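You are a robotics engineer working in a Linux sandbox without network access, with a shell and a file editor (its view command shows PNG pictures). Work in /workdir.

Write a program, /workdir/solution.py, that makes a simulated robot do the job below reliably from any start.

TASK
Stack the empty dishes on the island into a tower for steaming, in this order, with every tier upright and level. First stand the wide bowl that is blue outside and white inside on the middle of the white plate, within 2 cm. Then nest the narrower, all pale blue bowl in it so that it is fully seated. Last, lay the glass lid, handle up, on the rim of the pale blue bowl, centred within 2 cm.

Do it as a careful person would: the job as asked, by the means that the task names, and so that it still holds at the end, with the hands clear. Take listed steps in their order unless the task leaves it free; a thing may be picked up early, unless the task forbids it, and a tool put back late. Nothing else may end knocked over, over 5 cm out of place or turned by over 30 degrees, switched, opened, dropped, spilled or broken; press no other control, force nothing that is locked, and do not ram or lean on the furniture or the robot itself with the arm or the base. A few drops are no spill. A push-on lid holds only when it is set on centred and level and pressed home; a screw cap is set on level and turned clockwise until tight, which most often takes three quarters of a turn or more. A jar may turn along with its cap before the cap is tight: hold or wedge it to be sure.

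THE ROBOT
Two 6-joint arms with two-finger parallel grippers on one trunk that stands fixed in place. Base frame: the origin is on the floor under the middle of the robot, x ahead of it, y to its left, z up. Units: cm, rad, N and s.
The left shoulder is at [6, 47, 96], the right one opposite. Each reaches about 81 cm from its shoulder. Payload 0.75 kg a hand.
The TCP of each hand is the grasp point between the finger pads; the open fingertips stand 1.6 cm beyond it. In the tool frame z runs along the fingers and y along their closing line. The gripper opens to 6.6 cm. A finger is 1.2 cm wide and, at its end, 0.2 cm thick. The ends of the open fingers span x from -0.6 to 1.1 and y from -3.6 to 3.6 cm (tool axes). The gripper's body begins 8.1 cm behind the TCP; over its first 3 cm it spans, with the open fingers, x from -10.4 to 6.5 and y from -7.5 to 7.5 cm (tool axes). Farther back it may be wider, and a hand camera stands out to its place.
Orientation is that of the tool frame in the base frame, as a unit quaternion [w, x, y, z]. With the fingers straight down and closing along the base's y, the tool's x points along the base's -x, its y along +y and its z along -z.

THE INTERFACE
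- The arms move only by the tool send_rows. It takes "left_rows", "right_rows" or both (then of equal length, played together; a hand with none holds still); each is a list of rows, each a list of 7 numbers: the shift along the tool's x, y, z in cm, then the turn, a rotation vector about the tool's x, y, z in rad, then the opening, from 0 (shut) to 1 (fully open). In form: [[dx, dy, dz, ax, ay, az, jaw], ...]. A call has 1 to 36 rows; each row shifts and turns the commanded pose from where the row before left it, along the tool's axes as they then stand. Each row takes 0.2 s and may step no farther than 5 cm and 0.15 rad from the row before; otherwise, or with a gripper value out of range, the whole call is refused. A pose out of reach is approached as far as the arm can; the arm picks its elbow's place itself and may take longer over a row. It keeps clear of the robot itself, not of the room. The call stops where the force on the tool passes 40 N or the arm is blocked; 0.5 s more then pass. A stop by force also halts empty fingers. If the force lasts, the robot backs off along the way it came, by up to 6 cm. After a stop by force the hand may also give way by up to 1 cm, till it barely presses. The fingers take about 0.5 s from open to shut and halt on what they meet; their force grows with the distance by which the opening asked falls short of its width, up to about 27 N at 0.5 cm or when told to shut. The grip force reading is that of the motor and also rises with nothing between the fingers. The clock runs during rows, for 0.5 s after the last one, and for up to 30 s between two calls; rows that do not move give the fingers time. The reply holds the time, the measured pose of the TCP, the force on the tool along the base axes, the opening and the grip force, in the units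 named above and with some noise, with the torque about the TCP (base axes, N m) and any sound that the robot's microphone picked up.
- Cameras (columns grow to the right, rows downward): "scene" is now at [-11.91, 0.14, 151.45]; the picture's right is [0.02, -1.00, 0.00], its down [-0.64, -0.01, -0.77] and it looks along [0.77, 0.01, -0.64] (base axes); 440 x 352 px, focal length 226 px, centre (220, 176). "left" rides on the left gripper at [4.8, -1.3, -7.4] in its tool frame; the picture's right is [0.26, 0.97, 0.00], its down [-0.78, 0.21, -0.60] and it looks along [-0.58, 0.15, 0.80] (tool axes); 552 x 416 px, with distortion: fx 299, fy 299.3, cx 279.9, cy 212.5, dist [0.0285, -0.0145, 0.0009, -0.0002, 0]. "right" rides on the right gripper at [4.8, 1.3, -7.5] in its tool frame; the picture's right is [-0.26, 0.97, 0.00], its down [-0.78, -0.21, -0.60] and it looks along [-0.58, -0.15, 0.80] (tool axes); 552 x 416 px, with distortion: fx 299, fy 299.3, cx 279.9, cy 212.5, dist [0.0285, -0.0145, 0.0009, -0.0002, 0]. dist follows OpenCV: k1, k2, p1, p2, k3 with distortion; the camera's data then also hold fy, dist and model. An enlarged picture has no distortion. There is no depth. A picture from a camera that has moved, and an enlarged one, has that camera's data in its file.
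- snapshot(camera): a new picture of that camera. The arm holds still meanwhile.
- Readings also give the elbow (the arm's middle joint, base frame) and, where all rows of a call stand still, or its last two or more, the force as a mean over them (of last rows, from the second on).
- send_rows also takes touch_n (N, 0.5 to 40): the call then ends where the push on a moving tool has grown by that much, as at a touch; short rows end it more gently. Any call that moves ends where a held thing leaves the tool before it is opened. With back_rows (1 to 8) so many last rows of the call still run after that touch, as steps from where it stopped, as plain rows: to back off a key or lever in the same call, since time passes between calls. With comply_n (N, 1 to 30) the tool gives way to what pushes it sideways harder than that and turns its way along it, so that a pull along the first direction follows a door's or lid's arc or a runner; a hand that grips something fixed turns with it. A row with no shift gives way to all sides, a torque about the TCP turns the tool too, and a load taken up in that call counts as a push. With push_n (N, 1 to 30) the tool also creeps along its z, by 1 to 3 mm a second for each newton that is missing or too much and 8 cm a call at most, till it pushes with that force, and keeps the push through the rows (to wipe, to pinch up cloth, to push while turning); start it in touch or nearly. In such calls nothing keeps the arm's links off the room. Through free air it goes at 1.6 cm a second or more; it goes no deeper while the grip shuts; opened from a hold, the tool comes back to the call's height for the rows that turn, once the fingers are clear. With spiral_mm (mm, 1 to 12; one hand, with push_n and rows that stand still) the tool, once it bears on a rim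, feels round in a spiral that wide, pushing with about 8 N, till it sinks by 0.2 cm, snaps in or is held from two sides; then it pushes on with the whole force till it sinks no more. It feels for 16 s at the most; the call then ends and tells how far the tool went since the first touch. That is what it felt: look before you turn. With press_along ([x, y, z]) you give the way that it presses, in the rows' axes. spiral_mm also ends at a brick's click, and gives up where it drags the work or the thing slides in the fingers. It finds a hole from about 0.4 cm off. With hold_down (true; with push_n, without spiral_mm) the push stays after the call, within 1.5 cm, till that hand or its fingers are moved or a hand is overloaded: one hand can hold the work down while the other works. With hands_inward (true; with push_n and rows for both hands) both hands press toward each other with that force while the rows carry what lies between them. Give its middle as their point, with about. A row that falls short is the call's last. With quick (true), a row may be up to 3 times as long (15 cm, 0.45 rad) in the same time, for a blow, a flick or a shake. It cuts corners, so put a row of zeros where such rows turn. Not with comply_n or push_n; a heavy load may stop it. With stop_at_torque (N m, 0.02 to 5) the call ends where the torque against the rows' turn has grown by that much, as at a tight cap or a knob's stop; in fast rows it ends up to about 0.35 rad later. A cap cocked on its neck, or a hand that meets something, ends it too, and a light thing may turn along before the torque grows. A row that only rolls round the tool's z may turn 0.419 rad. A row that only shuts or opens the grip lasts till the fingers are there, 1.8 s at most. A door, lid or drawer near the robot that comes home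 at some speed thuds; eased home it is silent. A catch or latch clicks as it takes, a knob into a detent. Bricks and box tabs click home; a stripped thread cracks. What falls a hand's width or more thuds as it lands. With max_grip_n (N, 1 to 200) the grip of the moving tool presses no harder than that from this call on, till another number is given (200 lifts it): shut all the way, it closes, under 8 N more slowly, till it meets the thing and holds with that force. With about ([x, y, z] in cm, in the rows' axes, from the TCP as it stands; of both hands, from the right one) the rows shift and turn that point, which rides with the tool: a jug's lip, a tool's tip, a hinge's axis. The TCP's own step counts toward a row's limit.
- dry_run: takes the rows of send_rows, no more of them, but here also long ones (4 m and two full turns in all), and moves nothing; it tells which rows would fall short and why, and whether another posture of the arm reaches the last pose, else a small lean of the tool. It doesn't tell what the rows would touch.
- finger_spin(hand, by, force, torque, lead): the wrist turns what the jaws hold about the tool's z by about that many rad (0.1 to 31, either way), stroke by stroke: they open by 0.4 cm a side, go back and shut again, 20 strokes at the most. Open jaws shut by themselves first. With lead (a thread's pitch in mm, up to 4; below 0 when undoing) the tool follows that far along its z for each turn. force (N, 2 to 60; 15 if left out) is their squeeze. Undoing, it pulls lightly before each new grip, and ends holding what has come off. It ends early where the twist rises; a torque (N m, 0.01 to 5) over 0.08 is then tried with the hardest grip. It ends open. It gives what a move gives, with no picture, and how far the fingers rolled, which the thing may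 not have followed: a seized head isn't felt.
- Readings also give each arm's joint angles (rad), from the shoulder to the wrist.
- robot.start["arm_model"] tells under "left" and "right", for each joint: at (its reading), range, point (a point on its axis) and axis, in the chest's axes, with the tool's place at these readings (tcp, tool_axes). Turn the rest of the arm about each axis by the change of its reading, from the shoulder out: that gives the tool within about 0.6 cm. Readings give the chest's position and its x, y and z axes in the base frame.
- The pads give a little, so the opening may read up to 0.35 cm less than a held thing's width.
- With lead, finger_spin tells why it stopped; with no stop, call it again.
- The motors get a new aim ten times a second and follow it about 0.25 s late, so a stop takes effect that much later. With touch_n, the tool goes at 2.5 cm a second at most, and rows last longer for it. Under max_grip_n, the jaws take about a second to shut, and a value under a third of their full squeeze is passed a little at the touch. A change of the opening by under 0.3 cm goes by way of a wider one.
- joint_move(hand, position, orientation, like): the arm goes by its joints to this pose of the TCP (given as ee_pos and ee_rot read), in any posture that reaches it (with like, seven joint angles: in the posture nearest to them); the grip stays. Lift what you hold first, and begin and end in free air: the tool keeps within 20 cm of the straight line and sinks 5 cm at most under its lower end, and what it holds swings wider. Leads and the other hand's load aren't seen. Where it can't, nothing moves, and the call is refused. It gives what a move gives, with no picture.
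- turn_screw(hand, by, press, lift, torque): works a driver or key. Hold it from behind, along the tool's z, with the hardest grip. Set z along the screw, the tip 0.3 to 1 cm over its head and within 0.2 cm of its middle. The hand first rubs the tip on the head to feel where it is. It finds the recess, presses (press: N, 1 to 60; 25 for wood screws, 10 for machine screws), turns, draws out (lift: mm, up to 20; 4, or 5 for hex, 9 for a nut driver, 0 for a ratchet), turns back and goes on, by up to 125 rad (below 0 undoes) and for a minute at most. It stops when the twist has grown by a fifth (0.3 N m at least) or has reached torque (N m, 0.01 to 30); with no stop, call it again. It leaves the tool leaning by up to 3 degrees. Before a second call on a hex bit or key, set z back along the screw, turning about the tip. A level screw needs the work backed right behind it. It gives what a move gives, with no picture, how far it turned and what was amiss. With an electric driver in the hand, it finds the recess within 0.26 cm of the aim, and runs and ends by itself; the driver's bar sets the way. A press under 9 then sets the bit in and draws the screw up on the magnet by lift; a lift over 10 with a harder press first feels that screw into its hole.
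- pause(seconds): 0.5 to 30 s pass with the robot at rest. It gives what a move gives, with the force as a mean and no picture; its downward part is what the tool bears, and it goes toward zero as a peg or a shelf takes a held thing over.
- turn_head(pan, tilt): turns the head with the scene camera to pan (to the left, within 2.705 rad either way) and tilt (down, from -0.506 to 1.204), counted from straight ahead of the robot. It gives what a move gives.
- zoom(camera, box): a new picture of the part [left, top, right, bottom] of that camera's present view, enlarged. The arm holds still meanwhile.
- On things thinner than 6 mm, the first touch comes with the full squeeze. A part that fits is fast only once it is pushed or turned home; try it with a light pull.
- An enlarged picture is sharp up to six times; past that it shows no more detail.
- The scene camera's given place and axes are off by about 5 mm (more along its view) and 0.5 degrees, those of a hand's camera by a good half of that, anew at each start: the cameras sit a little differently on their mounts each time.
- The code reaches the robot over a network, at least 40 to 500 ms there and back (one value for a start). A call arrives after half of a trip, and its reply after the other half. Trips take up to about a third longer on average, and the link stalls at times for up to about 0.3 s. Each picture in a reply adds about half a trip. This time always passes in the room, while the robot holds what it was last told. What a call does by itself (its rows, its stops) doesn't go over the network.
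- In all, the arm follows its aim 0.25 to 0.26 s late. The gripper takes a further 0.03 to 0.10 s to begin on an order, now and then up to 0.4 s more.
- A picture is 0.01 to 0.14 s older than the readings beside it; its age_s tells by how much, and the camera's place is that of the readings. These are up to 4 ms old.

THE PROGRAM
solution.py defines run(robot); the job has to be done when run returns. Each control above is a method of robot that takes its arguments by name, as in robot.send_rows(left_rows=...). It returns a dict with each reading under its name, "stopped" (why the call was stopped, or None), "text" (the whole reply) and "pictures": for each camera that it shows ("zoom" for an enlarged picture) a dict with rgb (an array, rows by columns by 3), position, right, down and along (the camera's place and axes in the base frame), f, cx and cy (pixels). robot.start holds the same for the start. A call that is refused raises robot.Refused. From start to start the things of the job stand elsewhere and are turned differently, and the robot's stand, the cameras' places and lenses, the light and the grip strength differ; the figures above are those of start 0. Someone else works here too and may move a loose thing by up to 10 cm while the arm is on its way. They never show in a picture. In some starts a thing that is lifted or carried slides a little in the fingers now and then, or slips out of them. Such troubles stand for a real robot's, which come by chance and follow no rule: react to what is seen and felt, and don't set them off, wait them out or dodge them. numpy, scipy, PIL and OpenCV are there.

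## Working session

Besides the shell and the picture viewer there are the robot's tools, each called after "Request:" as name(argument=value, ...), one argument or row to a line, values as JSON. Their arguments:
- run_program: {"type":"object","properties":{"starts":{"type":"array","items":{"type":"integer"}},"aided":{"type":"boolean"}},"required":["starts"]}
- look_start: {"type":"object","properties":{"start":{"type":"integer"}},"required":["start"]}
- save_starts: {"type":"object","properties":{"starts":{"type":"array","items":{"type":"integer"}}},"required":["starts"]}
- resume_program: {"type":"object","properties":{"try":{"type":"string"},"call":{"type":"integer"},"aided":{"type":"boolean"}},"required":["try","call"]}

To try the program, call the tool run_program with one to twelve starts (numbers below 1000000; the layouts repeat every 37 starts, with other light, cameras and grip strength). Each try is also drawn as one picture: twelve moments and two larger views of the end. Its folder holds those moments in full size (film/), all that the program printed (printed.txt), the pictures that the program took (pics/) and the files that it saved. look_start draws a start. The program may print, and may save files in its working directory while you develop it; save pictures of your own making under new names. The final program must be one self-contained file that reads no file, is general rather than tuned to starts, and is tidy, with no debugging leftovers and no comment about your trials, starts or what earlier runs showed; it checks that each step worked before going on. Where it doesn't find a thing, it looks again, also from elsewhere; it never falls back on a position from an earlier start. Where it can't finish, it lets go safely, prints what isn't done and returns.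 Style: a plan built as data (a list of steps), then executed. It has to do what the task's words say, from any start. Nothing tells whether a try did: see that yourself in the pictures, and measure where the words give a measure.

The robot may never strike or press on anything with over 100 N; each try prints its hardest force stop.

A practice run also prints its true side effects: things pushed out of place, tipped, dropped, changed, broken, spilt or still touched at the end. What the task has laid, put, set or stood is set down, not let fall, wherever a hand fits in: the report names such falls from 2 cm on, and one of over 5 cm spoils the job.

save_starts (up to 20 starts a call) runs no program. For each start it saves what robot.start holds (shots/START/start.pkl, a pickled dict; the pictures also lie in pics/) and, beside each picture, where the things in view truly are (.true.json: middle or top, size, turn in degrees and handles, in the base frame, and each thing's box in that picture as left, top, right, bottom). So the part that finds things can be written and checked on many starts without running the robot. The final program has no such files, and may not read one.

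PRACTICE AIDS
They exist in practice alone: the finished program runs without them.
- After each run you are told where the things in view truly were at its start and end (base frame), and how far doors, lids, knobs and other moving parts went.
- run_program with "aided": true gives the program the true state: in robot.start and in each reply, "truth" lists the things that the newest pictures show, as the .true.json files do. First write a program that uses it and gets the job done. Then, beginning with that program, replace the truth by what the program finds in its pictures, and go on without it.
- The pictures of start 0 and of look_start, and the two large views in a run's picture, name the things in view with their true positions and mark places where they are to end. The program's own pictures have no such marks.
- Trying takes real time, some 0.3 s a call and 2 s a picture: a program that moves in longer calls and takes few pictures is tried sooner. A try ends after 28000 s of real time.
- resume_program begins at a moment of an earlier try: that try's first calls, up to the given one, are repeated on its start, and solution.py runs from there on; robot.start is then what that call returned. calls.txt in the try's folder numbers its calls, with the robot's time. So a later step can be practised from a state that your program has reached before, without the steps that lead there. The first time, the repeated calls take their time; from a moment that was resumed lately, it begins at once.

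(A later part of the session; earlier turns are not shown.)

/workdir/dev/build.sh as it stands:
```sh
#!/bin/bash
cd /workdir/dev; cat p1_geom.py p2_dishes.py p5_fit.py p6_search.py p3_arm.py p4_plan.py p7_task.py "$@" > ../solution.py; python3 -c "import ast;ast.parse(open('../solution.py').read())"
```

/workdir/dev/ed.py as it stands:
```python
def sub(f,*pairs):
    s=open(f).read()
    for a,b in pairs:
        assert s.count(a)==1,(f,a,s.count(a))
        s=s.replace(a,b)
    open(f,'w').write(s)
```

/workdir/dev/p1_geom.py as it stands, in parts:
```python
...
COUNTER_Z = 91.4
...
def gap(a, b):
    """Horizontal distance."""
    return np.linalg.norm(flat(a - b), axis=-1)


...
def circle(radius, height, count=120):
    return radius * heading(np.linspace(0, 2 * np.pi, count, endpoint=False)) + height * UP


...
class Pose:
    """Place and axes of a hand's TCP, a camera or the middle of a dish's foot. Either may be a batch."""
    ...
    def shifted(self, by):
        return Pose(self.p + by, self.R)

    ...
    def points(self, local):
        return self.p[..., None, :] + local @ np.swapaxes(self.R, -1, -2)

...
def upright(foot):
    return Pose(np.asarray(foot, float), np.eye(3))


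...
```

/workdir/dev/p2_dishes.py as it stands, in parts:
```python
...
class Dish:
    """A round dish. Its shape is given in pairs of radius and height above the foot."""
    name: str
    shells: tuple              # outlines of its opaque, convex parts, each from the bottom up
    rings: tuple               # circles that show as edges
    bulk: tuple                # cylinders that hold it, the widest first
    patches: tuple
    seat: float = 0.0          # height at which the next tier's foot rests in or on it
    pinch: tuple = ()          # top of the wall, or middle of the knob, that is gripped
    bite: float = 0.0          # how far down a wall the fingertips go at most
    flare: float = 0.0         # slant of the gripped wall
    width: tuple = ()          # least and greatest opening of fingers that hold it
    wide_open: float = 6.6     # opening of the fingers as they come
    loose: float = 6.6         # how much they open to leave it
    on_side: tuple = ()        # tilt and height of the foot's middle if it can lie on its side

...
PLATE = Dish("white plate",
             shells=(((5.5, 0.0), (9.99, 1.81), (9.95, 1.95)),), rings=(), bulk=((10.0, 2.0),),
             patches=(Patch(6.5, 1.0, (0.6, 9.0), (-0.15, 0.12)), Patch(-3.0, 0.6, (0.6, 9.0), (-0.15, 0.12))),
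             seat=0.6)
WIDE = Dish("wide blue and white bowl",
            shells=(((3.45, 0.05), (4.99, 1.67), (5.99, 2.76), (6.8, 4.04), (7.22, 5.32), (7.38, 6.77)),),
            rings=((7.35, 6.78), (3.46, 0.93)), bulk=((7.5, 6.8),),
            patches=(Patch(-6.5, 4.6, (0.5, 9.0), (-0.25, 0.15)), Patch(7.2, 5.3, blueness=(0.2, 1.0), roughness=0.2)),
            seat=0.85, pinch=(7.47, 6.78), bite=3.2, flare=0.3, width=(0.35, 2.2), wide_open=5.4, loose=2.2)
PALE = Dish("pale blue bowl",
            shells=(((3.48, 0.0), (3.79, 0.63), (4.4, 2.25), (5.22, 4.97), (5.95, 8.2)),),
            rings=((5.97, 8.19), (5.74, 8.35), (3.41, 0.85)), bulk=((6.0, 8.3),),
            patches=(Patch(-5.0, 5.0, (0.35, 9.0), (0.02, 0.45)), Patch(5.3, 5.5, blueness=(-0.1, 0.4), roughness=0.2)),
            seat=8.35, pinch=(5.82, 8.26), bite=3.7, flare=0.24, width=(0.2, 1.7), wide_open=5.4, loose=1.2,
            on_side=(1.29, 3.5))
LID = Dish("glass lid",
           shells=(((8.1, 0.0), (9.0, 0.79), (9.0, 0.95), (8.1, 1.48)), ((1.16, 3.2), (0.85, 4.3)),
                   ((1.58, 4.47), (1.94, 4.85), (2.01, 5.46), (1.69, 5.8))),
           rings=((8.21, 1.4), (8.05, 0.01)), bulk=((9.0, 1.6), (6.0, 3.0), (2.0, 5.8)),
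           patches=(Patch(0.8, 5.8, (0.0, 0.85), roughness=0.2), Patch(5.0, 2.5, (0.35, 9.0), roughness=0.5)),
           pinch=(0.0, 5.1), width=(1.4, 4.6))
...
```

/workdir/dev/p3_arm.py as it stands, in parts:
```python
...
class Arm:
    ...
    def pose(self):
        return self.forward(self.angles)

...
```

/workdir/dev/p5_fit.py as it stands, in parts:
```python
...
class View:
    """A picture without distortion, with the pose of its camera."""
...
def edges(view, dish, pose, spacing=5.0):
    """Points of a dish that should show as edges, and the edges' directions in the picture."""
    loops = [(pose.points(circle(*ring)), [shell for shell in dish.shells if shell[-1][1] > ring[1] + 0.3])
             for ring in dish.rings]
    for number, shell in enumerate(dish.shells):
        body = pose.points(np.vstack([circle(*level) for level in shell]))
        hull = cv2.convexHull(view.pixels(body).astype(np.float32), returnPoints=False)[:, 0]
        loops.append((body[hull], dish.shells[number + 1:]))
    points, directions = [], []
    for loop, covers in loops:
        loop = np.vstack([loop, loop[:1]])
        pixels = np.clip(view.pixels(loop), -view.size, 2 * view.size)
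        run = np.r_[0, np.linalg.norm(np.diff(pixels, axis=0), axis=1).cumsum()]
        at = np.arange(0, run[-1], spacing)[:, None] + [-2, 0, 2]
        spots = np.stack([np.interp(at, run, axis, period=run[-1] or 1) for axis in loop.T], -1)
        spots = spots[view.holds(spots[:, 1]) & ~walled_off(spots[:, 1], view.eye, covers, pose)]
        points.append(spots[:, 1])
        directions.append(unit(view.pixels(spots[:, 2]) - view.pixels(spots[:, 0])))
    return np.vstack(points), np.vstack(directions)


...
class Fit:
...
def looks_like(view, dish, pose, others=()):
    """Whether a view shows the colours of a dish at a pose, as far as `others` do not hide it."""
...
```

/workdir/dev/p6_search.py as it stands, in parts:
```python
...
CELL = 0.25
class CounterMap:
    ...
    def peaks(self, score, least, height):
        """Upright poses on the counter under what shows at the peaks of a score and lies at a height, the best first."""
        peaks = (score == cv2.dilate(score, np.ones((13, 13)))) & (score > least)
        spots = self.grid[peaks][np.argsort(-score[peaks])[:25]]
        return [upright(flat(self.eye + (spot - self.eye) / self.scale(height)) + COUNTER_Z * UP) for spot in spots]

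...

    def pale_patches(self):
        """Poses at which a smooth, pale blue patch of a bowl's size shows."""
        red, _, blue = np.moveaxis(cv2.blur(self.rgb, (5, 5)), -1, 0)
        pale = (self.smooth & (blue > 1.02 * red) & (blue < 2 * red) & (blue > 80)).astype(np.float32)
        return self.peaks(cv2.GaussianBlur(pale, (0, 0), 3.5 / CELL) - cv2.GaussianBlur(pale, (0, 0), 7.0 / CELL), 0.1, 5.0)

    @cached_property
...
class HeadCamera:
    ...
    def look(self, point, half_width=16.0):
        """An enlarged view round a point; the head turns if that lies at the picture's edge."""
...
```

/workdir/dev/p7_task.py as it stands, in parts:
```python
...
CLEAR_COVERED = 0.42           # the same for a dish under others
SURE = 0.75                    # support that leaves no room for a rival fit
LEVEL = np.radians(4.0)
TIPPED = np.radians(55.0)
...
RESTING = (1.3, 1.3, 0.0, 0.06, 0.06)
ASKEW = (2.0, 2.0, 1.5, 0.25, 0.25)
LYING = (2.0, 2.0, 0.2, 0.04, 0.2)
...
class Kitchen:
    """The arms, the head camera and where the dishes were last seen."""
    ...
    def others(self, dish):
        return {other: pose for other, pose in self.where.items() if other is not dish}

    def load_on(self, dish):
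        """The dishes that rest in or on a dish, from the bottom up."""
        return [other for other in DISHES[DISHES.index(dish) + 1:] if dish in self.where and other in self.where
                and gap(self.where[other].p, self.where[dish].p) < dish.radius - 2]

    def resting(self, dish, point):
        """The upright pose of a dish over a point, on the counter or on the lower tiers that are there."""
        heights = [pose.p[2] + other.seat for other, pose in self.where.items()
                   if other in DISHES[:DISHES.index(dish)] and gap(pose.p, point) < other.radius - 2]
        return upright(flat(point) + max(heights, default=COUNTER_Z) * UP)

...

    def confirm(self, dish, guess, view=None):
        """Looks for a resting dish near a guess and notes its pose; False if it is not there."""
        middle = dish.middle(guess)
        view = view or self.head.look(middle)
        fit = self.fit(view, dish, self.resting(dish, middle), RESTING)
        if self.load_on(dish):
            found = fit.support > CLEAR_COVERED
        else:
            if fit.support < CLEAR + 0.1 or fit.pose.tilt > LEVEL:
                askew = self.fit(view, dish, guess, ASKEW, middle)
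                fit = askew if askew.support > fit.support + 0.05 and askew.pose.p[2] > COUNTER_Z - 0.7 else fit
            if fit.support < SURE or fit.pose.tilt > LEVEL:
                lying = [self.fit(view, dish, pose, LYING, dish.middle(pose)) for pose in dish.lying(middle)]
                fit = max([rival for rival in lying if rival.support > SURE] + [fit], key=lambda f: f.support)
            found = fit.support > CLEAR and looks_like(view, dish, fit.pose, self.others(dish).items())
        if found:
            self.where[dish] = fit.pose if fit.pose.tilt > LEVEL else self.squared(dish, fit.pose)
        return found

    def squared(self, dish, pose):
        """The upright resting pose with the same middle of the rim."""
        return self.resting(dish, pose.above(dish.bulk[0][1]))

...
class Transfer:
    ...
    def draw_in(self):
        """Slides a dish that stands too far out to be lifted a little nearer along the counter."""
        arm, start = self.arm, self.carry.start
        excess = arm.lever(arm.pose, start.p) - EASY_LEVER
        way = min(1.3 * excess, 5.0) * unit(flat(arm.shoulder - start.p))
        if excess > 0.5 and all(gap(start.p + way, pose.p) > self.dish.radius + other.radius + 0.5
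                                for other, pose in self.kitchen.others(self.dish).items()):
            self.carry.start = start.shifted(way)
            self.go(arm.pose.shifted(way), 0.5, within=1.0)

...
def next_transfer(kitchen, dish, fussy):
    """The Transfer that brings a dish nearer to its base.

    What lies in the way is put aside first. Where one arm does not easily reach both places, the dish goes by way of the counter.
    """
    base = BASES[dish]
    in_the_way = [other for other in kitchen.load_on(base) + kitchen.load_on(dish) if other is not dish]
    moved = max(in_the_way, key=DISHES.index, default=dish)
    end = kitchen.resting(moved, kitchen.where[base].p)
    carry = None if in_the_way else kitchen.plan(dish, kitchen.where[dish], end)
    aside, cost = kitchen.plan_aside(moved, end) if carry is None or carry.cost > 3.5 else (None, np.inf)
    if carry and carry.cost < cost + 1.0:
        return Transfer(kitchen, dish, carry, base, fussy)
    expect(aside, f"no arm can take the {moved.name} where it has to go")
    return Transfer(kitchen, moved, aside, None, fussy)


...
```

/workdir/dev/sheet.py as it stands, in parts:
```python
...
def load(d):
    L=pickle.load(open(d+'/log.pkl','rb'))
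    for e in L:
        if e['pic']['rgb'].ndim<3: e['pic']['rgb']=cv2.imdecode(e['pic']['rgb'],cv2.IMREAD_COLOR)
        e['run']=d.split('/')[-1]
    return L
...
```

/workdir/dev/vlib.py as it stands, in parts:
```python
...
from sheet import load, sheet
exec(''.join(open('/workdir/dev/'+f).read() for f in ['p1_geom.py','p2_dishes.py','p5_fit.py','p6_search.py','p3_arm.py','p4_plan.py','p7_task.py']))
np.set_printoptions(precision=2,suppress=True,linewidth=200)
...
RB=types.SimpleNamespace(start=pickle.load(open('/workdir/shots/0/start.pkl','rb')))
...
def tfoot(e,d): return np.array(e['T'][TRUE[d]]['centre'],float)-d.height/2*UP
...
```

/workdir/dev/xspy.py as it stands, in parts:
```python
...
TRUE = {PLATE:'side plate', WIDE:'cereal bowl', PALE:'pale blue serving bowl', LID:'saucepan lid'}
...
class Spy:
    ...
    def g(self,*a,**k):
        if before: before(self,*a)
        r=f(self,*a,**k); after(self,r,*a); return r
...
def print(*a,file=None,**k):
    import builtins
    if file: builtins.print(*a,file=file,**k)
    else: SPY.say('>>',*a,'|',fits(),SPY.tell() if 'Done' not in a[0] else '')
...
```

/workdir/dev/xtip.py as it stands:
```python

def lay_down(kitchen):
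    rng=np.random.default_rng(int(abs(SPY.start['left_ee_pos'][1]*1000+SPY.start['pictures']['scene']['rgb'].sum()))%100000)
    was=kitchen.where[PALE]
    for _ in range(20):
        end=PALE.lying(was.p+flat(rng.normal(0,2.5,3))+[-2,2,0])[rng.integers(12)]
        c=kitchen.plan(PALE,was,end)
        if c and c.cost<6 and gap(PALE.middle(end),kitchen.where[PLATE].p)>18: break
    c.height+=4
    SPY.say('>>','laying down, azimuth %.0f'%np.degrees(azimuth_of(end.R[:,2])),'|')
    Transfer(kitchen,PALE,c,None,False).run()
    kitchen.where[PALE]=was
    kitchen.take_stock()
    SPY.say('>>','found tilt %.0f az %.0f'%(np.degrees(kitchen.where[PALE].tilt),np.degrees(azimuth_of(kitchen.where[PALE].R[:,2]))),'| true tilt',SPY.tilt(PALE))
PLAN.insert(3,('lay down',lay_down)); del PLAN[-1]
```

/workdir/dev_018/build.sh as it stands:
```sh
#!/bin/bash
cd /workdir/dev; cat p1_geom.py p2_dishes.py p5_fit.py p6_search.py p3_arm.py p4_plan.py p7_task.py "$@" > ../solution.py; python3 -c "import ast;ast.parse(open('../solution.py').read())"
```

```bash
cd /workdir/dev; cat > /tmp/e.py <<'EOF'
from ed import sub
sub('p5_fit.py',
('''    loops = [(pose.points(circle(*ring)), [shell for shell in dish.shells if shell[-1][1] > ring[1] + 0.3])
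             for ring in dish.rings]
''','''    eye_height = (view.eye - pose.p) @ pose.R[:, 2]
    loops = [(pose.points(circle(*ring)), [shell for shell in dish.shells if shell[-1][1] > min(ring[1] + 0.3, eye_height)])
             for ring in dish.rings]
'''))
sub('p2_dishes.py',
('''    seat: float = 0.0  ''','''    clear: float = 0.55        # share of its edges that a picture must bear out if it stands free
    seat: float = 0.0  '''),
('            seat=8.35,','            clear=0.68, seat=8.35,'))
sub('p6_search.py',
('''    def pale_patches(self):
        """Poses at which a smooth, pale blue patch of a bowl's size shows."""''','''    def pale_patches(self):
        """Poses of the pale bowl on its side at which a smooth patch of its colour and size shows."""'''),
('''        return self.peaks(cv2.GaussianBlur(pale, (0, 0), 3.5 / CELL) - cv2.GaussianBlur(pale, (0, 0), 7.0 / CELL), 0.1, 5.0)
''','''        score = cv2.GaussianBlur(pale, (0, 0), 3.5 / CELL) - cv2.GaussianBlur(pale, (0, 0), 7.0 / CELL)
        return [PALE.lying(pose.p)[0] for pose in self.peaks(score, 0.1, 5.0)]
'''))
s=open('p7_task.py').read()
a=s.index('    def confirm('); b=s.index('    def squared(')
s=s[:a]+'''    def fit_free(self, view, dish, guess):
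        """The best fit near a guess of a dish that bears nothing: upright, askew on another dish, or on its side."""
        middle = dish.middle(guess)
        fit = Fit(guess, 0.0, 0)
        if guess.tilt < TIPPED:
            fit = self.fit(view, dish, self.resting(dish, middle), RESTING)
            propped = any(gap(middle, pose.p) < dish.radius + other.radius for other, pose in self.others(dish).items())
            if propped and (fit.support < dish.clear + 0.1 or fit.pose.tilt > LEVEL):
                askew = self.fit(view, dish, guess, ASKEW, middle)
                fit = askew if askew.support > fit.support + 0.05 and askew.pose.p[2] > COUNTER_Z - 0.7 else fit
        if fit.support < dish.clear + 0.1 or fit.pose.tilt > LEVEL:
            lying = [self.fit(view, dish, pose, LYING, dish.middle(pose)) for pose in dish.lying(middle)]
            fit = max([fit] + lying, key=lambda f: f.support)
        return fit

    def confirm(self, dish, guess, view=None):
        """Looks for a resting dish near a guess and notes its pose; False if it is not there."""
        view = view or self.head.look(dish.middle(guess))
        if self.load_on(dish):
            fit = self.fit(view, dish, self.resting(dish, guess.p), RESTING)
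            found = fit.support > CLEAR_COVERED
        else:
            fit = self.fit_free(view, dish, guess)
            found = fit.support > dish.clear and looks_like(view, dish, fit.pose, self.others(dish).items())
        if found:
            self.where[dish] = fit.pose if fit.pose.tilt > LEVEL else self.squared(dish, fit.pose)
        return found

'''+s[b:]
open('p7_task.py','w').write(s)
sub('p7_task.py',
('''SURE = 0.75                    # support that leaves no room for a rival fit
''',''),
('''    What lies in the way is put aside first. Where one arm does not easily reach both places, the dish goes by way of the counter.
''','''    What lies in the way is put aside first. The dish goes by way of the counter if it lies on its side,
    or if one arm does not easily reach both places.
'''),
('carry = None if in_the_way else kitchen.plan','carry = None if in_the_way or kitchen.where[dish].tilt > TIPPED else kitchen.plan'))
EOF
PYTHONPATH=. python3 /tmp/e.py; ./build.sh xspy.py xtip.py; cat > t_lie4.py <<'EOF'
from vlib import *
for d in sorted(glob.glob('../runs/03[45]_*'))+['../runs/033_start108']:
    L=load(d); es=[e for e in L if e['tag']=='stock' and e['cam']=='zoom' and any(f[0]=='pale' for f in e.get('fits',[])) and e['T'][TRUE[PALE]].get('tilt',0)>50]
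    k=Kitchen(RB); o=[]; seen=set()
    for e in es:
        f=[f for f in e['fits'] if f[0]=='pale'][0]; key=tuple((f[1]/4).round())
        if key in seen or len(seen)>5 or abs(f[5][0])>15: continue
        seen.add(key)
        for a in k.arms: a.reading=e['r']
        k.where={x:upright(tfoot(e,x)) for x in (PLATE,WIDE,LID)}
        v=View(e['pic'],Pose(f[5],f[6].T)); g=k.resting(PALE,f[1]); mid=np.array(e['T'][TRUE[PALE]]['centre'],float)
        fit=k.fit_free(v,PALE,g); ok=k.confirm(PALE,g,v)
        o.append('[g%.0f %s %.2f t%.0f e%.1f]'%(gap(g.p,mid),'OK' if ok else '--',fit.support,np.degrees(fit.pose.tilt),np.linalg.norm(PALE.middle(fit.pose)-mid)))
    print(d[-12:],' '.join(o),flush=True)
EOF
python3 t_lie4.py
```

```text
034_start113 
034_start117 [g5 OK 0.91 t75 e0.3]
035_start108 [g6 OK 0.95 t74 e0.3]
035_start118 [g4 OK 0.86 t74 e0.7] [g24 OK 0.72 t71 e24.3] [g71 -- 0.39 t73 e67.0] [g92 -- 0.27 t73 e92.5] [g25 -- 0.40 t12 e22.7] [g53 -- 0.34 t74 e50.7]
035_start119 [g5 OK 0.85 t74 e0.9]
035_start120 [g7 -- 0.40 t72 e2.8] [g28 -- 0.36 t73 e22.7] [g3 OK 0.88 t75 e0.7]
035_start121 [g7 OK 0.88 t74 e0.7]
035_start123 [g11 -- 0.32 t73 e10.3] [g5 OK 0.87 t74 e1.0]
035_start124 [g8 -- 0.34 t80 e9.4] [g1 OK 0.77 t74 e0.2] [g73 -- 0.58 t70 e74.1] [g87 -- 0.38 t73 e89.8]
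035_start125 
035_start128 [g6 -- 0.30 t74 e5.2]
035_start129 [g5 OK 0.91 t75 e0.5] [g20 -- 0.34 t75 e20.1] [g2 OK 0.98 t75 e0.5] [g58 -- 0.56 t73 e59.9] [g81 -- 0.35 t74 e80.9] [g22 OK 0.70 t73 e23.1]
033_start108 [g5 OK 0.89 t75 e0.3]
```

```bash
cd /workdir/dev; cat > /tmp/e.py <<'EOF'
from ed import sub
sub('p7_task.py',
('''            propped = any(gap(middle, pose.p) < dish.radius + other.radius for other, pose in self.others(dish).items())
            if propped and (fit''','''            if self.room(dish, guess) < dish.radius and (fit'''),
('''            fit = max([fit] + lying, key=lambda f: f.support)
''','''            fit = max([fit] + [f for f in lying if self.room(dish, f.pose) > 2.0], key=lambda f: f.support)
'''),
('''    def resting(self''','''    def room(self, dish, pose):
        """How far the middle of a dish at a pose is from the nearest other dish."""
        return min([np.inf] + [gap(dish.middle(pose), at.p) - other.radius for other, at in self.others(dish).items()])

    def resting(self'''),
('''        if excess > 0.5 and all(gap(start.p + way, pose.p) > self.dish.radius + other.radius + 0.5
                                for other, pose in self.kitchen.others(self.dish).items()):
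''','''        if excess > 0.5 and self.kitchen.room(self.dish, start.shifted(way)) > self.dish.radius + 0.5:
'''))
EOF
PYTHONPATH=. python3 /tmp/e.py; sed -i 's/^    k=Kitchen(RB)/    if d[-3:] not in ("118","129"): continue\n    k=Kitchen(RB)/' t_lie4.py; python3 t_lie4.py; ./build.sh xspy.py xtip.py
```

```text
035_start118 [g4 OK 0.86 t74 e0.7] [g24 -- 0.57 t10 e24.3] [g71 -- 0.39 t73 e67.0] [g92 -- 0.27 t73 e92.5] [g25 -- 0.40 t12 e22.7] [g53 -- 0.34 t6 e53.6]
035_start129 [g5 OK 0.91 t75 e0.5] [g20 -- 0.32 t3 e20.2] [g2 OK 0.98 t75 e0.5] [g58 -- 0.56 t73 e59.9] [g81 -- 0.35 t74 e80.9] [g22 -- 0.57 t11 e22.7]
```

Request:
run_program(
  starts=[118,124,129,108,130,131],
  aided=true,
)

```text
start 118: the program ran to its end; ended at 125 s after 120 calls; force stops 0; side effects: none; picture: runs/036_start118/film.png
truly, at the start (base frame, cm): cereal bowl middle [32.2, -19.4, 94.8], turned -81.0 degrees; side plate middle [43.2, 5.0, 92.4], turned -90.0 degrees; pale blue serving bowl middle [36.2, 25.0, 95.6], turned -90.0 degrees; spare bowl top [32.2, -19.4, 92.2], turned -81.0 degrees; saucepan lid middle [60.8, -18.1, 94.3], turned 107.0 degrees; vent key middle [33.1, -45.2, 92.0], slid to -0.0 (shut 0.0, open 0.2)
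truly, at the end (base frame, cm): cereal bowl middle [43.3, 5.2, 95.4], turned -92.0 degrees; side plate middle [43.2, 5.0, 92.4], turned -90.0 degrees; pale blue serving bowl middle [43.3, 5.0, 97.0], turned -97.0 degrees; spare bowl top [43.3, 5.2, 92.8], turned -92.0 degrees; saucepan lid middle [60.8, -18.1, 94.3], turned 107.0 degrees; near burner grate middle [46.8, -72.1, 94.1], turned -90.0 degrees; skillet middle [43.3, -72.4, 100.5], turned 100.0 degrees; wooden spoon middle [65.2, 62.0, 92.2], turned -5.0 degrees; serving spoon middle [65.2, 55.0, 92.5], turned -10.0 degrees
truly, parts that move: vent key slides from 0 (shut) to 2 (open) mm: -0 at the start, -0 to -0 on the way, -0 at the end; island spoon drawer slides from 0 (shut) to 360 (open) mm: 0 at the start, 0 to 0 on the way, 0 at the end; downdraft vent slides from 0 (shut) to 200 (open) mm: -0 at the start, -0 to -0 on the way, -0 at the end; island utensil drawer slides from 0 (shut) to 360 (open) mm: 0 at the start, 0 to 0 on the way, 0 at the end

start 124: the program ran to its end; ended at 219 s after 191 calls; force stops 0; side effects: none; picture: runs/036_start124/film.png
truly, at the start (base frame, cm): cereal bowl middle [44.0, -10.6, 94.8], turned -90.0 degrees; side plate middle [55.0, 7.4, 92.4], turned -90.0 degrees; pale blue serving bowl middle [48.0, 27.4, 95.6], turned -90.0 degrees; spare bowl top [44.0, -10.6, 92.2], turned -90.0 degrees; saucepan lid middle [67.7, -25.4, 94.3], turned -23.0 degrees; vent key middle [38.1, -40.2, 92.0], slid to -0.0 (shut 0.0, open 0.2); near burner grate middle [51.8, -67.1, 94.1], turned -90.0 degrees; skillet middle [48.3, -67.4, 100.5], turned 100.0 degrees
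truly, at the end (base frame, cm): cereal bowl middle [56.1, 7.3, 95.4], turned -86.0 degrees; side plate middle [55.0, 7.4, 92.4], turned -90.0 degrees; pale blue serving bowl middle [56.1, 7.4, 97.0], turned -90.0 degrees; spare bowl top [56.1, 7.3, 92.8], turned -86.0 degrees; saucepan lid middle [67.7, -25.4, 94.3], turned -23.0 degrees; skillet middle [48.3, -67.4, 100.5], turned 100.0 degrees; near burner grate middle [51.8, -67.1, 94.1], turned -90.0 degrees
truly, parts that move: vent key slides from 0 (shut) to 2 (open) mm: -0 at the start, -0 to -0 on the way, -0 at the end; island spoon drawer slides from 0 (shut) to 360 (open) mm: 0 at the start, 0 to 0 on the way, 0 at the end; island utensil drawer slides from 0 (shut) to 360 (open) mm: 0 at the start, 0 to 0 on the way, 0 at the end

start 129: the program ran to its end; ended at 218 s after 157 calls; force stops 0; side effects: none; picture: runs/036_start129/film.png
truly, at the start (base frame, cm): cereal bowl middle [35.6, -17.8, 94.8], turned -22.0 degrees; side plate middle [50.0, 5.8, 92.4], turned -90.0 degrees; pale blue serving bowl middle [43.0, 25.8, 95.6], turned -90.0 degrees; spare bowl top [35.6, -17.8, 92.2], turned -22.0 degrees; saucepan lid middle [65.3, -15.9, 94.3], turned 83.0 degrees; vent key middle [33.1, -35.2, 92.0], slid to -0.0 (shut 0.0, open 0.2)
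truly, at the end (base frame, cm): cereal bowl middle [50.6, 5.9, 95.4], turned -29.0 degrees; side plate middle [50.0, 5.8, 92.4], turned -90.0 degrees; pale blue serving bowl middle [50.7, 5.8, 97.0], turned -77.0 degrees; spare bowl top [50.6, 5.9, 92.8], turned -29.0 degrees; saucepan lid middle [65.3, -15.9, 94.3], turned 83.0 degrees; skillet middle [43.3, -62.4, 100.5], turned 100.0 degrees; near burner grate middle [46.8, -62.1, 94.1], turned -90.0 degrees
truly, parts that move: vent key slides from 0 (shut) to 2 (open) mm: -0 at the start, -0 to -0 on the way, -0 at the end; island spoon drawer slides from 0 (shut) to 360 (open) mm: 0 at the start, 0 to 0 on the way, 0 at the end; downdraft vent slides from 0 (shut) to 200 (open) mm: -0 at the start, -0 to -0 on the way, -0 at the end; island utensil drawer slides from 0 (shut) to 360 (open) mm: 0 at the start, 0 to 0 on the way, 0 at the end

start 108: the program ran to its end; ended at 216 s after 197 calls; force stops 0; side effects: none; picture: runs/036_start108/film.png
truly, at the start (base frame, cm): cereal bowl middle [42.2, -13.0, 94.8], turned -90.0 degrees; side plate middle [53.2, 5.0, 92.4], turned -90.0 degrees; pale blue serving bowl middle [46.2, 25.0, 95.6], turned -90.0 degrees; spare bowl top [42.2, -13.0, 92.2], turned -90.0 degrees; saucepan lid middle [67.8, -20.7, 94.3], turned 150.0 degrees; vent key middle [33.1, -45.2, 92.0], slid to -0.0 (shut 0.0, open 0.2)
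truly, at the end (base frame, cm): cereal bowl middle [53.8, 5.1, 95.4], turned -100.0 degrees; side plate middle [53.2, 5.0, 92.4], turned -90.0 degrees; pale blue serving bowl middle [53.9, 5.2, 97.0], turned -119.0 degrees; spare bowl top [53.8, 5.1, 92.8], turned -100.0 degrees; saucepan lid middle [67.8, -20.7, 94.3], turned 150.0 degrees; near burner grate middle [46.8, -72.1, 94.1], turned -90.0 degrees; skillet middle [43.3, -72.4, 100.5], turned 100.0 degrees
truly, parts that move: vent key slides from 0 (shut) to 2 (open) mm: -0 at the start, -0 to -0 on the way, -0 at the end; island spoon drawer slides from 0 (shut) to 360 (open) mm: 0 at the start, 0 to 0 on the way, 0 at the end; downdraft vent slides from 0 (shut) to 200 (open) mm: -0 at the start, -0 to -0 on the way, -0 at the end; island utensil drawer slides from 0 (shut) to 360 (open) mm: 0 at the start, 0 to 0 on the way, 0 at the end

start 130: the program ran to its end; ended at 141 s after 125 calls; force stops 0; side effects: none; picture: runs/036_start130/film.png
truly, at the start (base frame, cm): cereal bowl middle [38.9, -26.7, 94.8], turned 91.0 degrees; side plate middle [54.6, -2.0, 92.4], turned -169.0 degrees; pale blue serving bowl middle [43.0, 17.1, 95.6], turned -90.0 degrees; spare bowl top [38.9, -26.7, 92.2], turned 91.0 degrees; saucepan lid middle [62.9, -27.3, 94.3], turned -20.0 degrees; vent key middle [33.1, -45.2, 92.0], slid to -0.0 (shut 0.0, open 0.2); island spoon drawer middle [45.4, -14.0, 75.5], slid to 0.0 (shut 0.0, open 36.0)
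truly, at the end (base frame, cm): cereal bowl middle [55.3, -1.8, 95.4], turned 92.0 degrees; side plate middle [54.6, -2.0, 92.4], turned -169.0 degrees; pale blue serving bowl middle [55.4, -1.8, 97.0], turned -51.0 degrees; saucepan lid middle [62.9, -27.3, 94.3], turned -20.0 degrees; near burner grate middle [46.8, -72.1, 94.1], turned -90.0 degrees; skillet middle [43.3, -72.4, 100.5], turned 100.0 degrees
truly, parts that move: vent key slides from 0 (shut) to 2 (open) mm: -0 at the start, -0 to -0 on the way, -0 at the end; island spoon drawer slides from 0 (shut) to 360 (open) mm: 0 at the start, 0 to 0 on the way, 0 at the end; downdraft vent slides from 0 (shut) to 200 (open) mm: -0 at the start, -0 to -0 on the way, -0 at the end; island utensil drawer slides from 0 (shut) to 360 (open) mm: 0 at the start, 0 to 0 on the way, 0 at the end

start 131: the program ran to its end; ended at 254 s after 206 calls; force stops 0; side effects: none; picture: runs/036_start131/film.png
truly, at the start (base frame, cm): cereal bowl middle [31.0, -32.5, 94.8], turned -172.0 degrees; side plate middle [51.3, -7.4, 92.4], turned 3.0 degrees; pale blue serving bowl middle [43.0, 11.6, 95.6], turned -90.0 degrees; spare bowl top [31.0, -32.5, 92.2], turned -172.0 degrees; saucepan lid middle [67.6, -31.4, 94.3], turned -105.0 degrees; vent key middle [33.1, -45.2, 92.0], slid to -0.0 (shut 0.0, open 0.2)
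truly, at the end (base frame, cm): cereal bowl middle [51.5, -7.2, 95.4], turned -171.0 degrees; side plate middle [51.3, -7.4, 92.4], turned 3.0 degrees; pale blue serving bowl middle [51.5, -7.1, 97.0], turned -177.0 degrees; saucepan lid middle [67.6, -31.4, 94.3], turned -105.0 degrees; near burner grate middle [46.8, -72.1, 94.1], turned -90.0 degrees; skillet middle [43.3, -72.4, 100.5], turned 100.0 degrees
truly, parts that move: vent key slides from 0 (shut) to 2 (open) mm: -0 at the start, -0 to -0 on the way, -0 at the end; island spoon drawer slides from 0 (shut) to 360 (open) mm: 0 at the start, 0 to 0 on the way, 0 at the end; downdraft vent slides from 0 (shut) to 200 (open) mm: -0 at the start, -0 to -0 on the way, -0 at the end; island utensil drawer slides from 0 (shut) to 360 (open) mm: 0 at the start, 0 to 0 on the way, 0 at the end
```

```bash
cd /workdir/dev; python3 q.py '036*' | cut -c1-170; ./build.sh xspy.py
```

```text
== 036_start108 197 calls off [0.6, 0.1, 29.4] z [92.0, 92.85, 91.4] t0,0,0,0 grips 4 slides 0 
    22 moved:wide
    78 72s >> laying down, azimuth 30 |
    109 112s TEXT ['left hand out of reach, approached as far as the arm can: row 7 (row 7: joint 5 at its end (1 is at the shoulder); short by 1.7 cm and 0.0 rad)']
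    115 116s >> found tilt 75 az 30 | true tilt 75
    123 129s TEXT ['left hand out of reach, approached as far as the arm can: row 6 (row 6: joint 5 at its end (1 is at the shoulder); short by 0.6 cm and 0.035 rad)']
== 036_start118 120 calls off [0.2, 0.2, 29.0] z [92.0, 92.85, 91.4] t0,0,0,0 grips 3 slides 1 
    59 57s >> laying down, azimuth -150 |
    65 65s TEXT ['left hand out of reach, approached as far as the arm can: row 2 (row 2: joint 5 at its end (1 is at the shoulder); short by 2.5 cm and 0.017 rad)']
    68 moved:pale
    81 76s >> found tilt 0 az 0 | true tilt 0
== 036_start124 191 calls off [1.1, 0.1, 34.8] z [92.0, 92.85, 91.4] t0,0,0,0 grips 4 slides 0 
    22 moved:wide
    70 74s >> laying down, azimuth -0 |
    103 116s TEXT ['left hand out of reach, approached as far as the arm can: row 9 (row 9: joint 5 at its end (1 is at the shoulder); short by 1.8 cm and 0.0 rad)']
    109 119s >> found tilt 75 az 18 | true tilt 74
    117 132s TEXT ['left hand out of reach, approached as far as the arm can: row 5 (row 5: joint 5 at its end (1 is at the shoulder); short by 0.6 cm and 0.052 rad)']
== 036_start129 157 calls off [0.6, 0.1, 26.2] z [92.0, 92.85, 91.4] t0,0,0,0 grips 4 slides 0 {'bring_pale': 1}
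    63 82s >> laying down, azimuth -0 |
    72 moved:pale
    85 108s >> found tilt 0 az 0 | true tilt 0
    104 OUT bring_pale [0.3 2.7 0.5] h 0.2 t 6 w 0.0 since 4.5s
    105 pale blue bowl: it slipped out of the fingers | side[50. 5.8 91.4]t0 cere[50.4 6.1 92. ]t0 pale[51.1 27.8 91.45]t0 sauc[ 65.3 -15.9 91.4]t0
== 036_start130 125 calls off [0.7, 0.1, 26.6] z [92.0, 92.85, 91.4] t0,0,0,0 grips 3 slides 0 
    64 64s >> laying down, azimuth 150 |
    73 moved:pale
    86 88s >> found tilt 0 az 0 | true tilt 0
== 036_start131 206 calls off [0.3, 0.1, 29.1] z [92.0, 92.85, 91.4] t0,0,0,0 grips 4 slides 1 
    61 60s >> laying down, azimuth -0 |
    98 110s TEXT ['left hand out of reach, approached as far as the arm can: row 9 (row 9: joint 5 at its end (1 is at the shoulder); short by 1.8 cm and 0.0 rad)']
    104 114s >> found tilt 74 az 24 | true tilt 74
    112 132s TEXT ['left hand out of reach, approached as far as the arm can: row 15 (row 15: joint 5 at its end (1 is at the shoulder); short by 0.4 cm and 0.035 rad)']
    149 moved:pale
```

Request:
run_program(
  starts=[100,111,112,132,122,126,137,148,108,133],
  aided=true,
)

```text
start 100: the program ran to its end; ended at 197 s after 199 calls; force stops 1, the hardest at 42 N; side effects: none; picture: runs/037_start100/film.png
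truly, at the start (base frame, cm): cereal bowl middle [52.5, -18.2, 94.8], turned 65.0 degrees; side plate middle [65.0, 2.9, 92.4], turned -90.0 degrees; pale blue serving bowl middle [58.0, 22.9, 95.6], turned -90.0 degrees; spare bowl top [52.5, -18.2, 92.2], turned 65.0 degrees; saucepan lid middle [74.0, -17.1, 94.3], turned -90.0 degrees; skillet middle [58.3, -57.4, 100.5], turned 100.0 degrees; near burner grate middle [61.8, -57.1, 94.1], turned -90.0 degrees
truly, at the end (base frame, cm): cereal bowl middle [64.9, 3.1, 95.4], turned 107.0 degrees; side plate middle [65.0, 2.9, 92.4], turned -90.0 degrees; pale blue serving bowl middle [64.9, 3.1, 97.0], turned -69.0 degrees; spare bowl top [64.9, 3.1, 92.8], turned 107.0 degrees; saucepan lid middle [79.9, -15.1, 94.3], turned -92.0 degrees; skillet middle [58.0, -57.4, 100.5], turned 104.0 degrees; near burner grate middle [61.8, -57.1, 94.1], turned -90.0 degrees; vent key middle [48.1, -30.2, 92.0], slid to -0.0 (shut 0.0, open 0.2)
truly, parts that move: vent key slides from 0 (shut) to 2 (open) mm: -0 at the start, -0 to -0 on the way, -0 at the end; island spoon drawer slides from 0 (shut) to 360 (open) mm: 0 at the start, 0 to 0 on the way, 0 at the end; downdraft vent slides from 0 (shut) to 200 (open) mm: -0 at the start, -0 to -0 on the way, -0 at the end; island utensil drawer slides from 0 (shut) to 360 (open) mm: 0 at the start, 0 to 0 on the way, 0 at the end

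start 111: the program ran to its end; ended at 326 s after 257 calls; force stops 5, the hardest at 40 N; side effects: none; picture: runs/037_start111/film.png
truly, at the start (base frame, cm): cereal bowl middle [49.1, -24.3, 94.8], turned -117.0 degrees; side plate middle [65.5, 5.0, 92.4], turned -83.0 degrees; pale blue serving bowl middle [58.0, 23.3, 95.6], turned -90.0 degrees; spare bowl top [49.1, -24.3, 92.2], turned -117.0 degrees; saucepan lid middle [73.1, -17.1, 94.3], turned -179.0 degrees
truly, at the end (base frame, cm): cereal bowl middle [66.1, 4.1, 95.4], turned -68.0 degrees; side plate middle [65.5, 5.0, 92.4], turned -83.0 degrees; pale blue serving bowl middle [66.1, 4.0, 97.0], turned -61.0 degrees; spare bowl top [66.1, 4.1, 92.8], turned -68.0 degrees; saucepan lid middle [65.7, 4.0, 104.1], turned -71.0 degrees; vent key middle [48.1, -40.2, 92.0], slid to -0.0 (shut 0.0, open 0.2); skillet middle [58.3, -67.4, 100.5], turned 100.0 degrees; near burner grate middle [61.8, -67.1, 94.1], turned -90.0 degrees
truly, parts that move: vent key slides from 0 (shut) to 2 (open) mm: -0 at the start, -0 to -0 on the way, -0 at the end; island spoon drawer slides from 0 (shut) to 360 (open) mm: 0 at the start, 0 to 0 on the way, 0 at the end; downdraft vent slides from 0 (shut) to 200 (open) mm: -0 at the start, -0 to -0 on the way, -0 at the end; island utensil drawer slides from 0 (shut) to 360 (open) mm: 0 at the start, 0 to 0 on the way, 0 at the end

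start 112: the program ran to its end; ended at 422 s after 341 calls; force stops 0; side effects: none; picture: runs/037_start112/film.png
truly, at the start (base frame, cm): cereal bowl middle [47.4, -14.6, 94.8], turned -172.0 degrees; side plate middle [66.9, 10.3, 92.4], turned 4.0 degrees; pale blue serving bowl middle [53.0, 28.6, 95.6], turned -90.0 degrees; spare bowl top [47.4, -14.6, 92.2], turned -172.0 degrees; saucepan lid middle [69.0, -11.4, 94.3], turned -90.0 degrees; vent key middle [43.1, -25.2, 92.0], slid to -0.0 (shut 0.0, open 0.2)
truly, at the end (base frame, cm): cereal bowl middle [66.4, 10.2, 95.4], turned -143.0 degrees; side plate middle [66.9, 10.3, 92.4], turned 4.0 degrees; pale blue serving bowl middle [58.0, 32.1, 95.6], turned -99.0 degrees; spare bowl top [66.4, 10.2, 92.8], turned -143.0 degrees; saucepan lid middle [69.0, -11.4, 94.3], turned -90.0 degrees; skillet middle [53.3, -52.4, 100.5], turned 100.0 degrees; near burner grate middle [56.8, -52.1, 94.1], turned -90.0 degrees
truly, parts that move: vent key slides from 0 (shut) to 2 (open) mm: -0 at the start, -0 to -0 on the way, -0 at the end; island spoon drawer slides from 0 (shut) to 360 (open) mm: 0 at the start, 0 to 0 on the way, 0 at the end; downdraft vent slides from 0 (shut) to 200 (open) mm: -0 at the start, -0 to -0 on the way, -0 at the end; island utensil drawer slides from 0 (shut) to 360 (open) mm: 0 at the start, 0 to 0 on the way, 0 at the end

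start 132: the program ran to its end; ended at 364 s after 259 calls; force stops 0; side effects: none; picture: runs/037_start132/film.png
truly, at the start (base frame, cm): cereal bowl middle [48.1, -15.9, 94.8], turned 165.0 degrees; side plate middle [65.8, 8.8, 92.4], turned 86.0 degrees; pale blue serving bowl middle [53.0, 27.2, 95.6], turned -90.0 degrees; spare bowl top [48.1, -15.9, 92.2], turned 165.0 degrees; saucepan lid middle [69.0, -16.7, 94.3], turned 83.0 degrees
truly, at the end (base frame, cm): cereal bowl middle [66.3, 8.8, 95.4], turned -159.0 degrees; side plate middle [65.8, 8.8, 92.4], turned 86.0 degrees; pale blue serving bowl middle [66.4, 8.6, 97.0], turned -35.0 degrees; spare bowl top [66.3, 8.8, 92.8], turned -159.0 degrees; saucepan lid middle [66.0, 8.6, 104.1], turned -137.0 degrees; skillet middle [53.3, -62.4, 100.5], turned 100.0 degrees; near burner grate middle [56.8, -62.1, 94.1], turned -90.0 degrees
truly, parts that move: vent key slides from 0 (shut) to 2 (open) mm: -0 at the start, -0 to -0 on the way, -0 at the end; island spoon drawer slides from 0 (shut) to 360 (open) mm: 0 at the start, 0 to 0 on the way, 0 at the end; downdraft vent slides from 0 (shut) to 200 (open) mm: -0 at the start, -0 to -0 on the way, -0 at the end; island utensil drawer slides from 0 (shut) to 360 (open) mm: 0 at the start, 0 to 0 on the way, 0 at the end

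start 122: the program ran to its end; ended at 431 s after 323 calls; force stops 0; side effects: none; picture: runs/037_start122/film.png
truly, at the start (base frame, cm): cereal bowl middle [40.3, -17.8, 94.8], turned 33.0 degrees; side plate middle [55.0, 8.5, 92.4], turned -90.0 degrees; pale blue serving bowl middle [48.0, 28.5, 95.6], turned -90.0 degrees; spare bowl top [40.3, -17.8, 92.2], turned 33.0 degrees; saucepan lid middle [64.0, -11.5, 94.3], turned -90.0 degrees; vent key middle [38.1, -30.2, 92.0], slid to -0.0 (shut 0.0, open 0.2)
truly, at the end (base frame, cm): cereal bowl middle [54.8, 8.2, 95.4], turned 7.0 degrees; side plate middle [55.0, 8.5, 92.4], turned -90.0 degrees; pale blue serving bowl middle [54.8, 8.1, 97.0], turned -89.0 degrees; spare bowl top [54.8, 8.2, 92.8], turned 7.0 degrees; saucepan lid middle [54.5, 8.3, 104.1], turned -59.0 degrees; skillet middle [48.3, -57.4, 100.5], turned 100.0 degrees; near burner grate middle [51.8, -57.1, 94.1], turned -90.0 degrees
truly, parts that move: vent key slides from 0 (shut) to 2 (open) mm: -0 at the start, -0 to -0 on the way, -0 at the end; island spoon drawer slides from 0 (shut) to 360 (open) mm: 0 at the start, 0 to 0 on the way, 0 at the end; downdraft vent slides from 0 (shut) to 200 (open) mm: -0 at the start, -0 to -0 on the way, -0 at the end; island utensil drawer slides from 0 (shut) to 360 (open) mm: 0 at the start, 0 to 0 on the way, 0 at the end

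start 126: the program ran to its end; ended at 255 s after 220 calls; force stops 0; side effects: none; picture: runs/037_start126/film.png
truly, at the start (base frame, cm): cereal bowl middle [38.5, -20.8, 94.8], turned -79.0 degrees; side plate middle [55.6, 11.8, 92.4], turned 177.0 degrees; pale blue serving bowl middle [48.3, 30.0, 95.6], turned -90.0 degrees; spare bowl top [38.5, -20.8, 92.2], turned -79.0 degrees; saucepan lid middle [65.5, -19.9, 94.3], turned -170.0 degrees; vent key middle [33.1, -40.2, 92.0], slid to -0.0 (shut 0.0, open 0.2)
truly, at the end (base frame, cm): cereal bowl middle [55.8, 11.3, 95.4], turned -99.0 degrees; side plate middle [55.6, 11.8, 92.4], turned 177.0 degrees; pale blue serving bowl middle [55.8, 11.4, 97.0], turned -82.0 degrees; spare bowl top [55.8, 11.3, 92.8], turned -99.0 degrees; saucepan lid middle [55.7, 11.4, 104.1], turned -158.0 degrees; skillet middle [43.3, -67.4, 100.5], turned 100.0 degrees; near burner grate middle [46.8, -67.1, 94.1], turned -90.0 degrees
truly, parts that move: vent key slides from 0 (shut) to 2 (open) mm: -0 at the start, -0 to -0 on the way, -0 at the end; island spoon drawer slides from 0 (shut) to 360 (open) mm: 0 at the start, 0 to 0 on the way, 0 at the end; downdraft vent slides from 0 (shut) to 200 (open) mm: -0 at the start, -0 to -0 on the way, -0 at the end; island utensil drawer slides from 0 (shut) to 360 (open) mm: 0 at the start, 0 to 0 on the way, 0 at the end

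start 137: the program ran to its end; ended at 333 s after 261 calls; force stops 1, the hardest at 44 N; side effects: none; picture: runs/037_start137/film.png
truly, at the start (base frame, cm): cereal bowl middle [52.5, -18.2, 94.8], turned 65.0 degrees; side plate middle [65.0, 2.9, 92.4], turned -90.0 degrees; pale blue serving bowl middle [58.0, 22.9, 95.6], turned -90.0 degrees; spare bowl top [52.5, -18.2, 92.2], turned 65.0 degrees; saucepan lid middle [74.0, -17.1, 94.3], turned -90.0 degrees; skillet middle [58.3, -57.4, 100.5], turned 100.0 degrees; near burner grate middle [61.8, -57.1, 94.1], turned -90.0 degrees
truly, at the end (base frame, cm): cereal bowl middle [65.4, 2.5, 95.4], turned 117.0 degrees; side plate middle [65.0, 2.9, 92.4], turned -90.0 degrees; pale blue serving bowl middle [65.5, 2.5, 97.0], turned -60.0 degrees; spare bowl top [65.4, 2.5, 92.8], turned 117.0 degrees; saucepan lid middle [65.9, 2.3, 104.1], turned 18.0 degrees; skillet middle [58.5, -57.4, 100.5], turned 98.0 degrees; near burner grate middle [61.8, -57.1, 94.1], turned -90.0 degrees
truly, parts that move: vent key slides from 0 (shut) to 2 (open) mm: -0 at the start, -0 to -0 on the way, -0 at the end; island spoon drawer slides from 0 (shut) to 360 (open) mm: 0 at the start, 0 to 0 on the way, 0 at the end; downdraft vent slides from 0 (shut) to 200 (open) mm: -0 at the start, -0 to -0 on the way, -0 at the end; island utensil drawer slides from 0 (shut) to 360 (open) mm: 0 at the start, 0 to 0 on the way, 0 at the end

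start 148: the program ran to its end; ended at 393 s after 329 calls; force stops 1, the hardest at 40 N; side effects: none; picture: runs/037_start148/film.png
truly, at the start (base frame, cm): cereal bowl middle [49.1, -24.3, 94.8], turned -117.0 degrees; side plate middle [65.5, 5.0, 92.4], turned -83.0 degrees; pale blue serving bowl middle [58.0, 23.3, 95.6], turned -90.0 degrees; spare bowl top [49.1, -24.3, 92.2], turned -117.0 degrees; saucepan lid middle [73.1, -17.1, 94.3], turned -179.0 degrees
truly, at the end (base frame, cm): cereal bowl middle [65.3, 5.6, 95.4], turned -90.0 degrees; side plate middle [65.5, 5.0, 92.4], turned -83.0 degrees; pale blue serving bowl middle [65.4, 5.7, 97.0], turned -62.0 degrees; saucepan lid middle [65.4, 5.4, 104.1], turned -49.0 degrees; vent key middle [48.1, -40.2, 92.0], slid to -0.0 (shut 0.0, open 0.2); skillet middle [58.3, -67.4, 100.5], turned 100.0 degrees; near burner grate middle [61.8, -67.1, 94.1], turned -90.0 degrees
truly, parts that move: vent key slides from 0 (shut) to 2 (open) mm: -0 at the start, -0 to -0 on the way, -0 at the end; island spoon drawer slides from 0 (shut) to 360 (open) mm: 0 at the start, 0 to 0 on the way, 0 at the end; downdraft vent slides from 0 (shut) to 200 (open) mm: -0 at the start, -0 to -0 on the way, -0 at the end; island utensil drawer slides from 0 (shut) to 360 (open) mm: 0 at the start, 0 to 0 on the way, 0 at the end

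start 108: the program ran to its end; ended at 149 s after 147 calls; force stops 0; side effects: none; picture: runs/037_start108/film.png
truly, at the start (base frame, cm): cereal bowl middle [42.2, -13.0, 94.8], turned -90.0 degrees; side plate middle [53.2, 5.0, 92.4], turned -90.0 degrees; pale blue serving bowl middle [46.2, 25.0, 95.6], turned -90.0 degrees; spare bowl top [42.2, -13.0, 92.2], turned -90.0 degrees; saucepan lid middle [67.8, -20.7, 94.3], turned 150.0 degrees; vent key middle [33.1, -45.2, 92.0], slid to -0.0 (shut 0.0, open 0.2)
truly, at the end (base frame, cm): cereal bowl middle [53.5, 5.2, 95.4], turned -109.0 degrees; side plate middle [53.2, 5.0, 92.4], turned -90.0 degrees; pale blue serving bowl middle [53.6, 5.2, 97.0], turned -82.0 degrees; spare bowl top [53.5, 5.2, 92.8], turned -109.0 degrees; saucepan lid middle [53.4, 5.2, 104.1], turned 150.0 degrees; near burner grate middle [46.8, -72.1, 94.1], turned -90.0 degrees; skillet middle [43.3, -72.4, 100.5], turned 100.0 degrees
truly, parts that move: vent key slides from 0 (shut) to 2 (open) mm: -0 at the start, -0 to -0 on the way, -0 at the end; island spoon drawer slides from 0 (shut) to 360 (open) mm: 0 at the start, 0 to 0 on the way, 0 at the end; downdraft vent slides from 0 (shut) to 200 (open) mm: -0 at the start, -0 to -0 on the way, -0 at the end; island utensil drawer slides from 0 (shut) to 360 (open) mm: 0 at the start, 0 to 0 on the way, 0 at the end

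start 133: the program ran to its end; ended at 398 s after 356 calls; force stops 0; side effects: none; picture: runs/037_start133/film.png
truly, at the start (base frame, cm): cereal bowl middle [35.5, -37.0, 94.8], turned 174.0 degrees; side plate middle [50.0, -9.6, 92.4], turned -90.0 degrees; pale blue serving bowl middle [43.0, 10.4, 95.6], turned -90.0 degrees; spare bowl top [35.5, -37.0, 92.2], turned 174.0 degrees; saucepan lid middle [61.5, -35.4, 94.3], turned 72.0 degrees; vent key middle [33.1, -55.2, 92.0], slid to -0.0 (shut 0.0, open 0.2); island spoon drawer middle [45.3, -24.0, 75.5], slid to 0.0 (shut 0.0, open 36.0)
truly, at the end (base frame, cm): cereal bowl middle [49.8, -9.2, 95.4], turned 171.0 degrees; side plate middle [50.0, -9.6, 92.4], turned -90.0 degrees; pale blue serving bowl middle [43.0, 10.4, 95.6], turned -90.0 degrees; spare bowl top [49.8, -9.2, 92.8], turned 171.0 degrees; saucepan lid middle [61.5, -35.4, 94.3], turned 72.0 degrees; near burner grate middle [46.8, -82.1, 94.1], turned -90.0 degrees; skillet middle [43.3, -82.4, 100.5], turned 100.0 degrees
truly, parts that move: vent key slides from 0 (shut) to 2 (open) mm: -0 at the start, -0 to -0 on the way, -0 at the end; island spoon drawer slides from 0 (shut) to 360 (open) mm: 0 at the start, 0 to 0 on the way, 0 at the end; downdraft vent slides from 0 (shut) to 200 (open) mm: -0 at the start, -0 to -0 on the way, -0 at the end; island utensil drawer slides from 0 (shut) to 360 (open) mm: 0 at the start, 0 to 0 on the way, 0 at the end
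```

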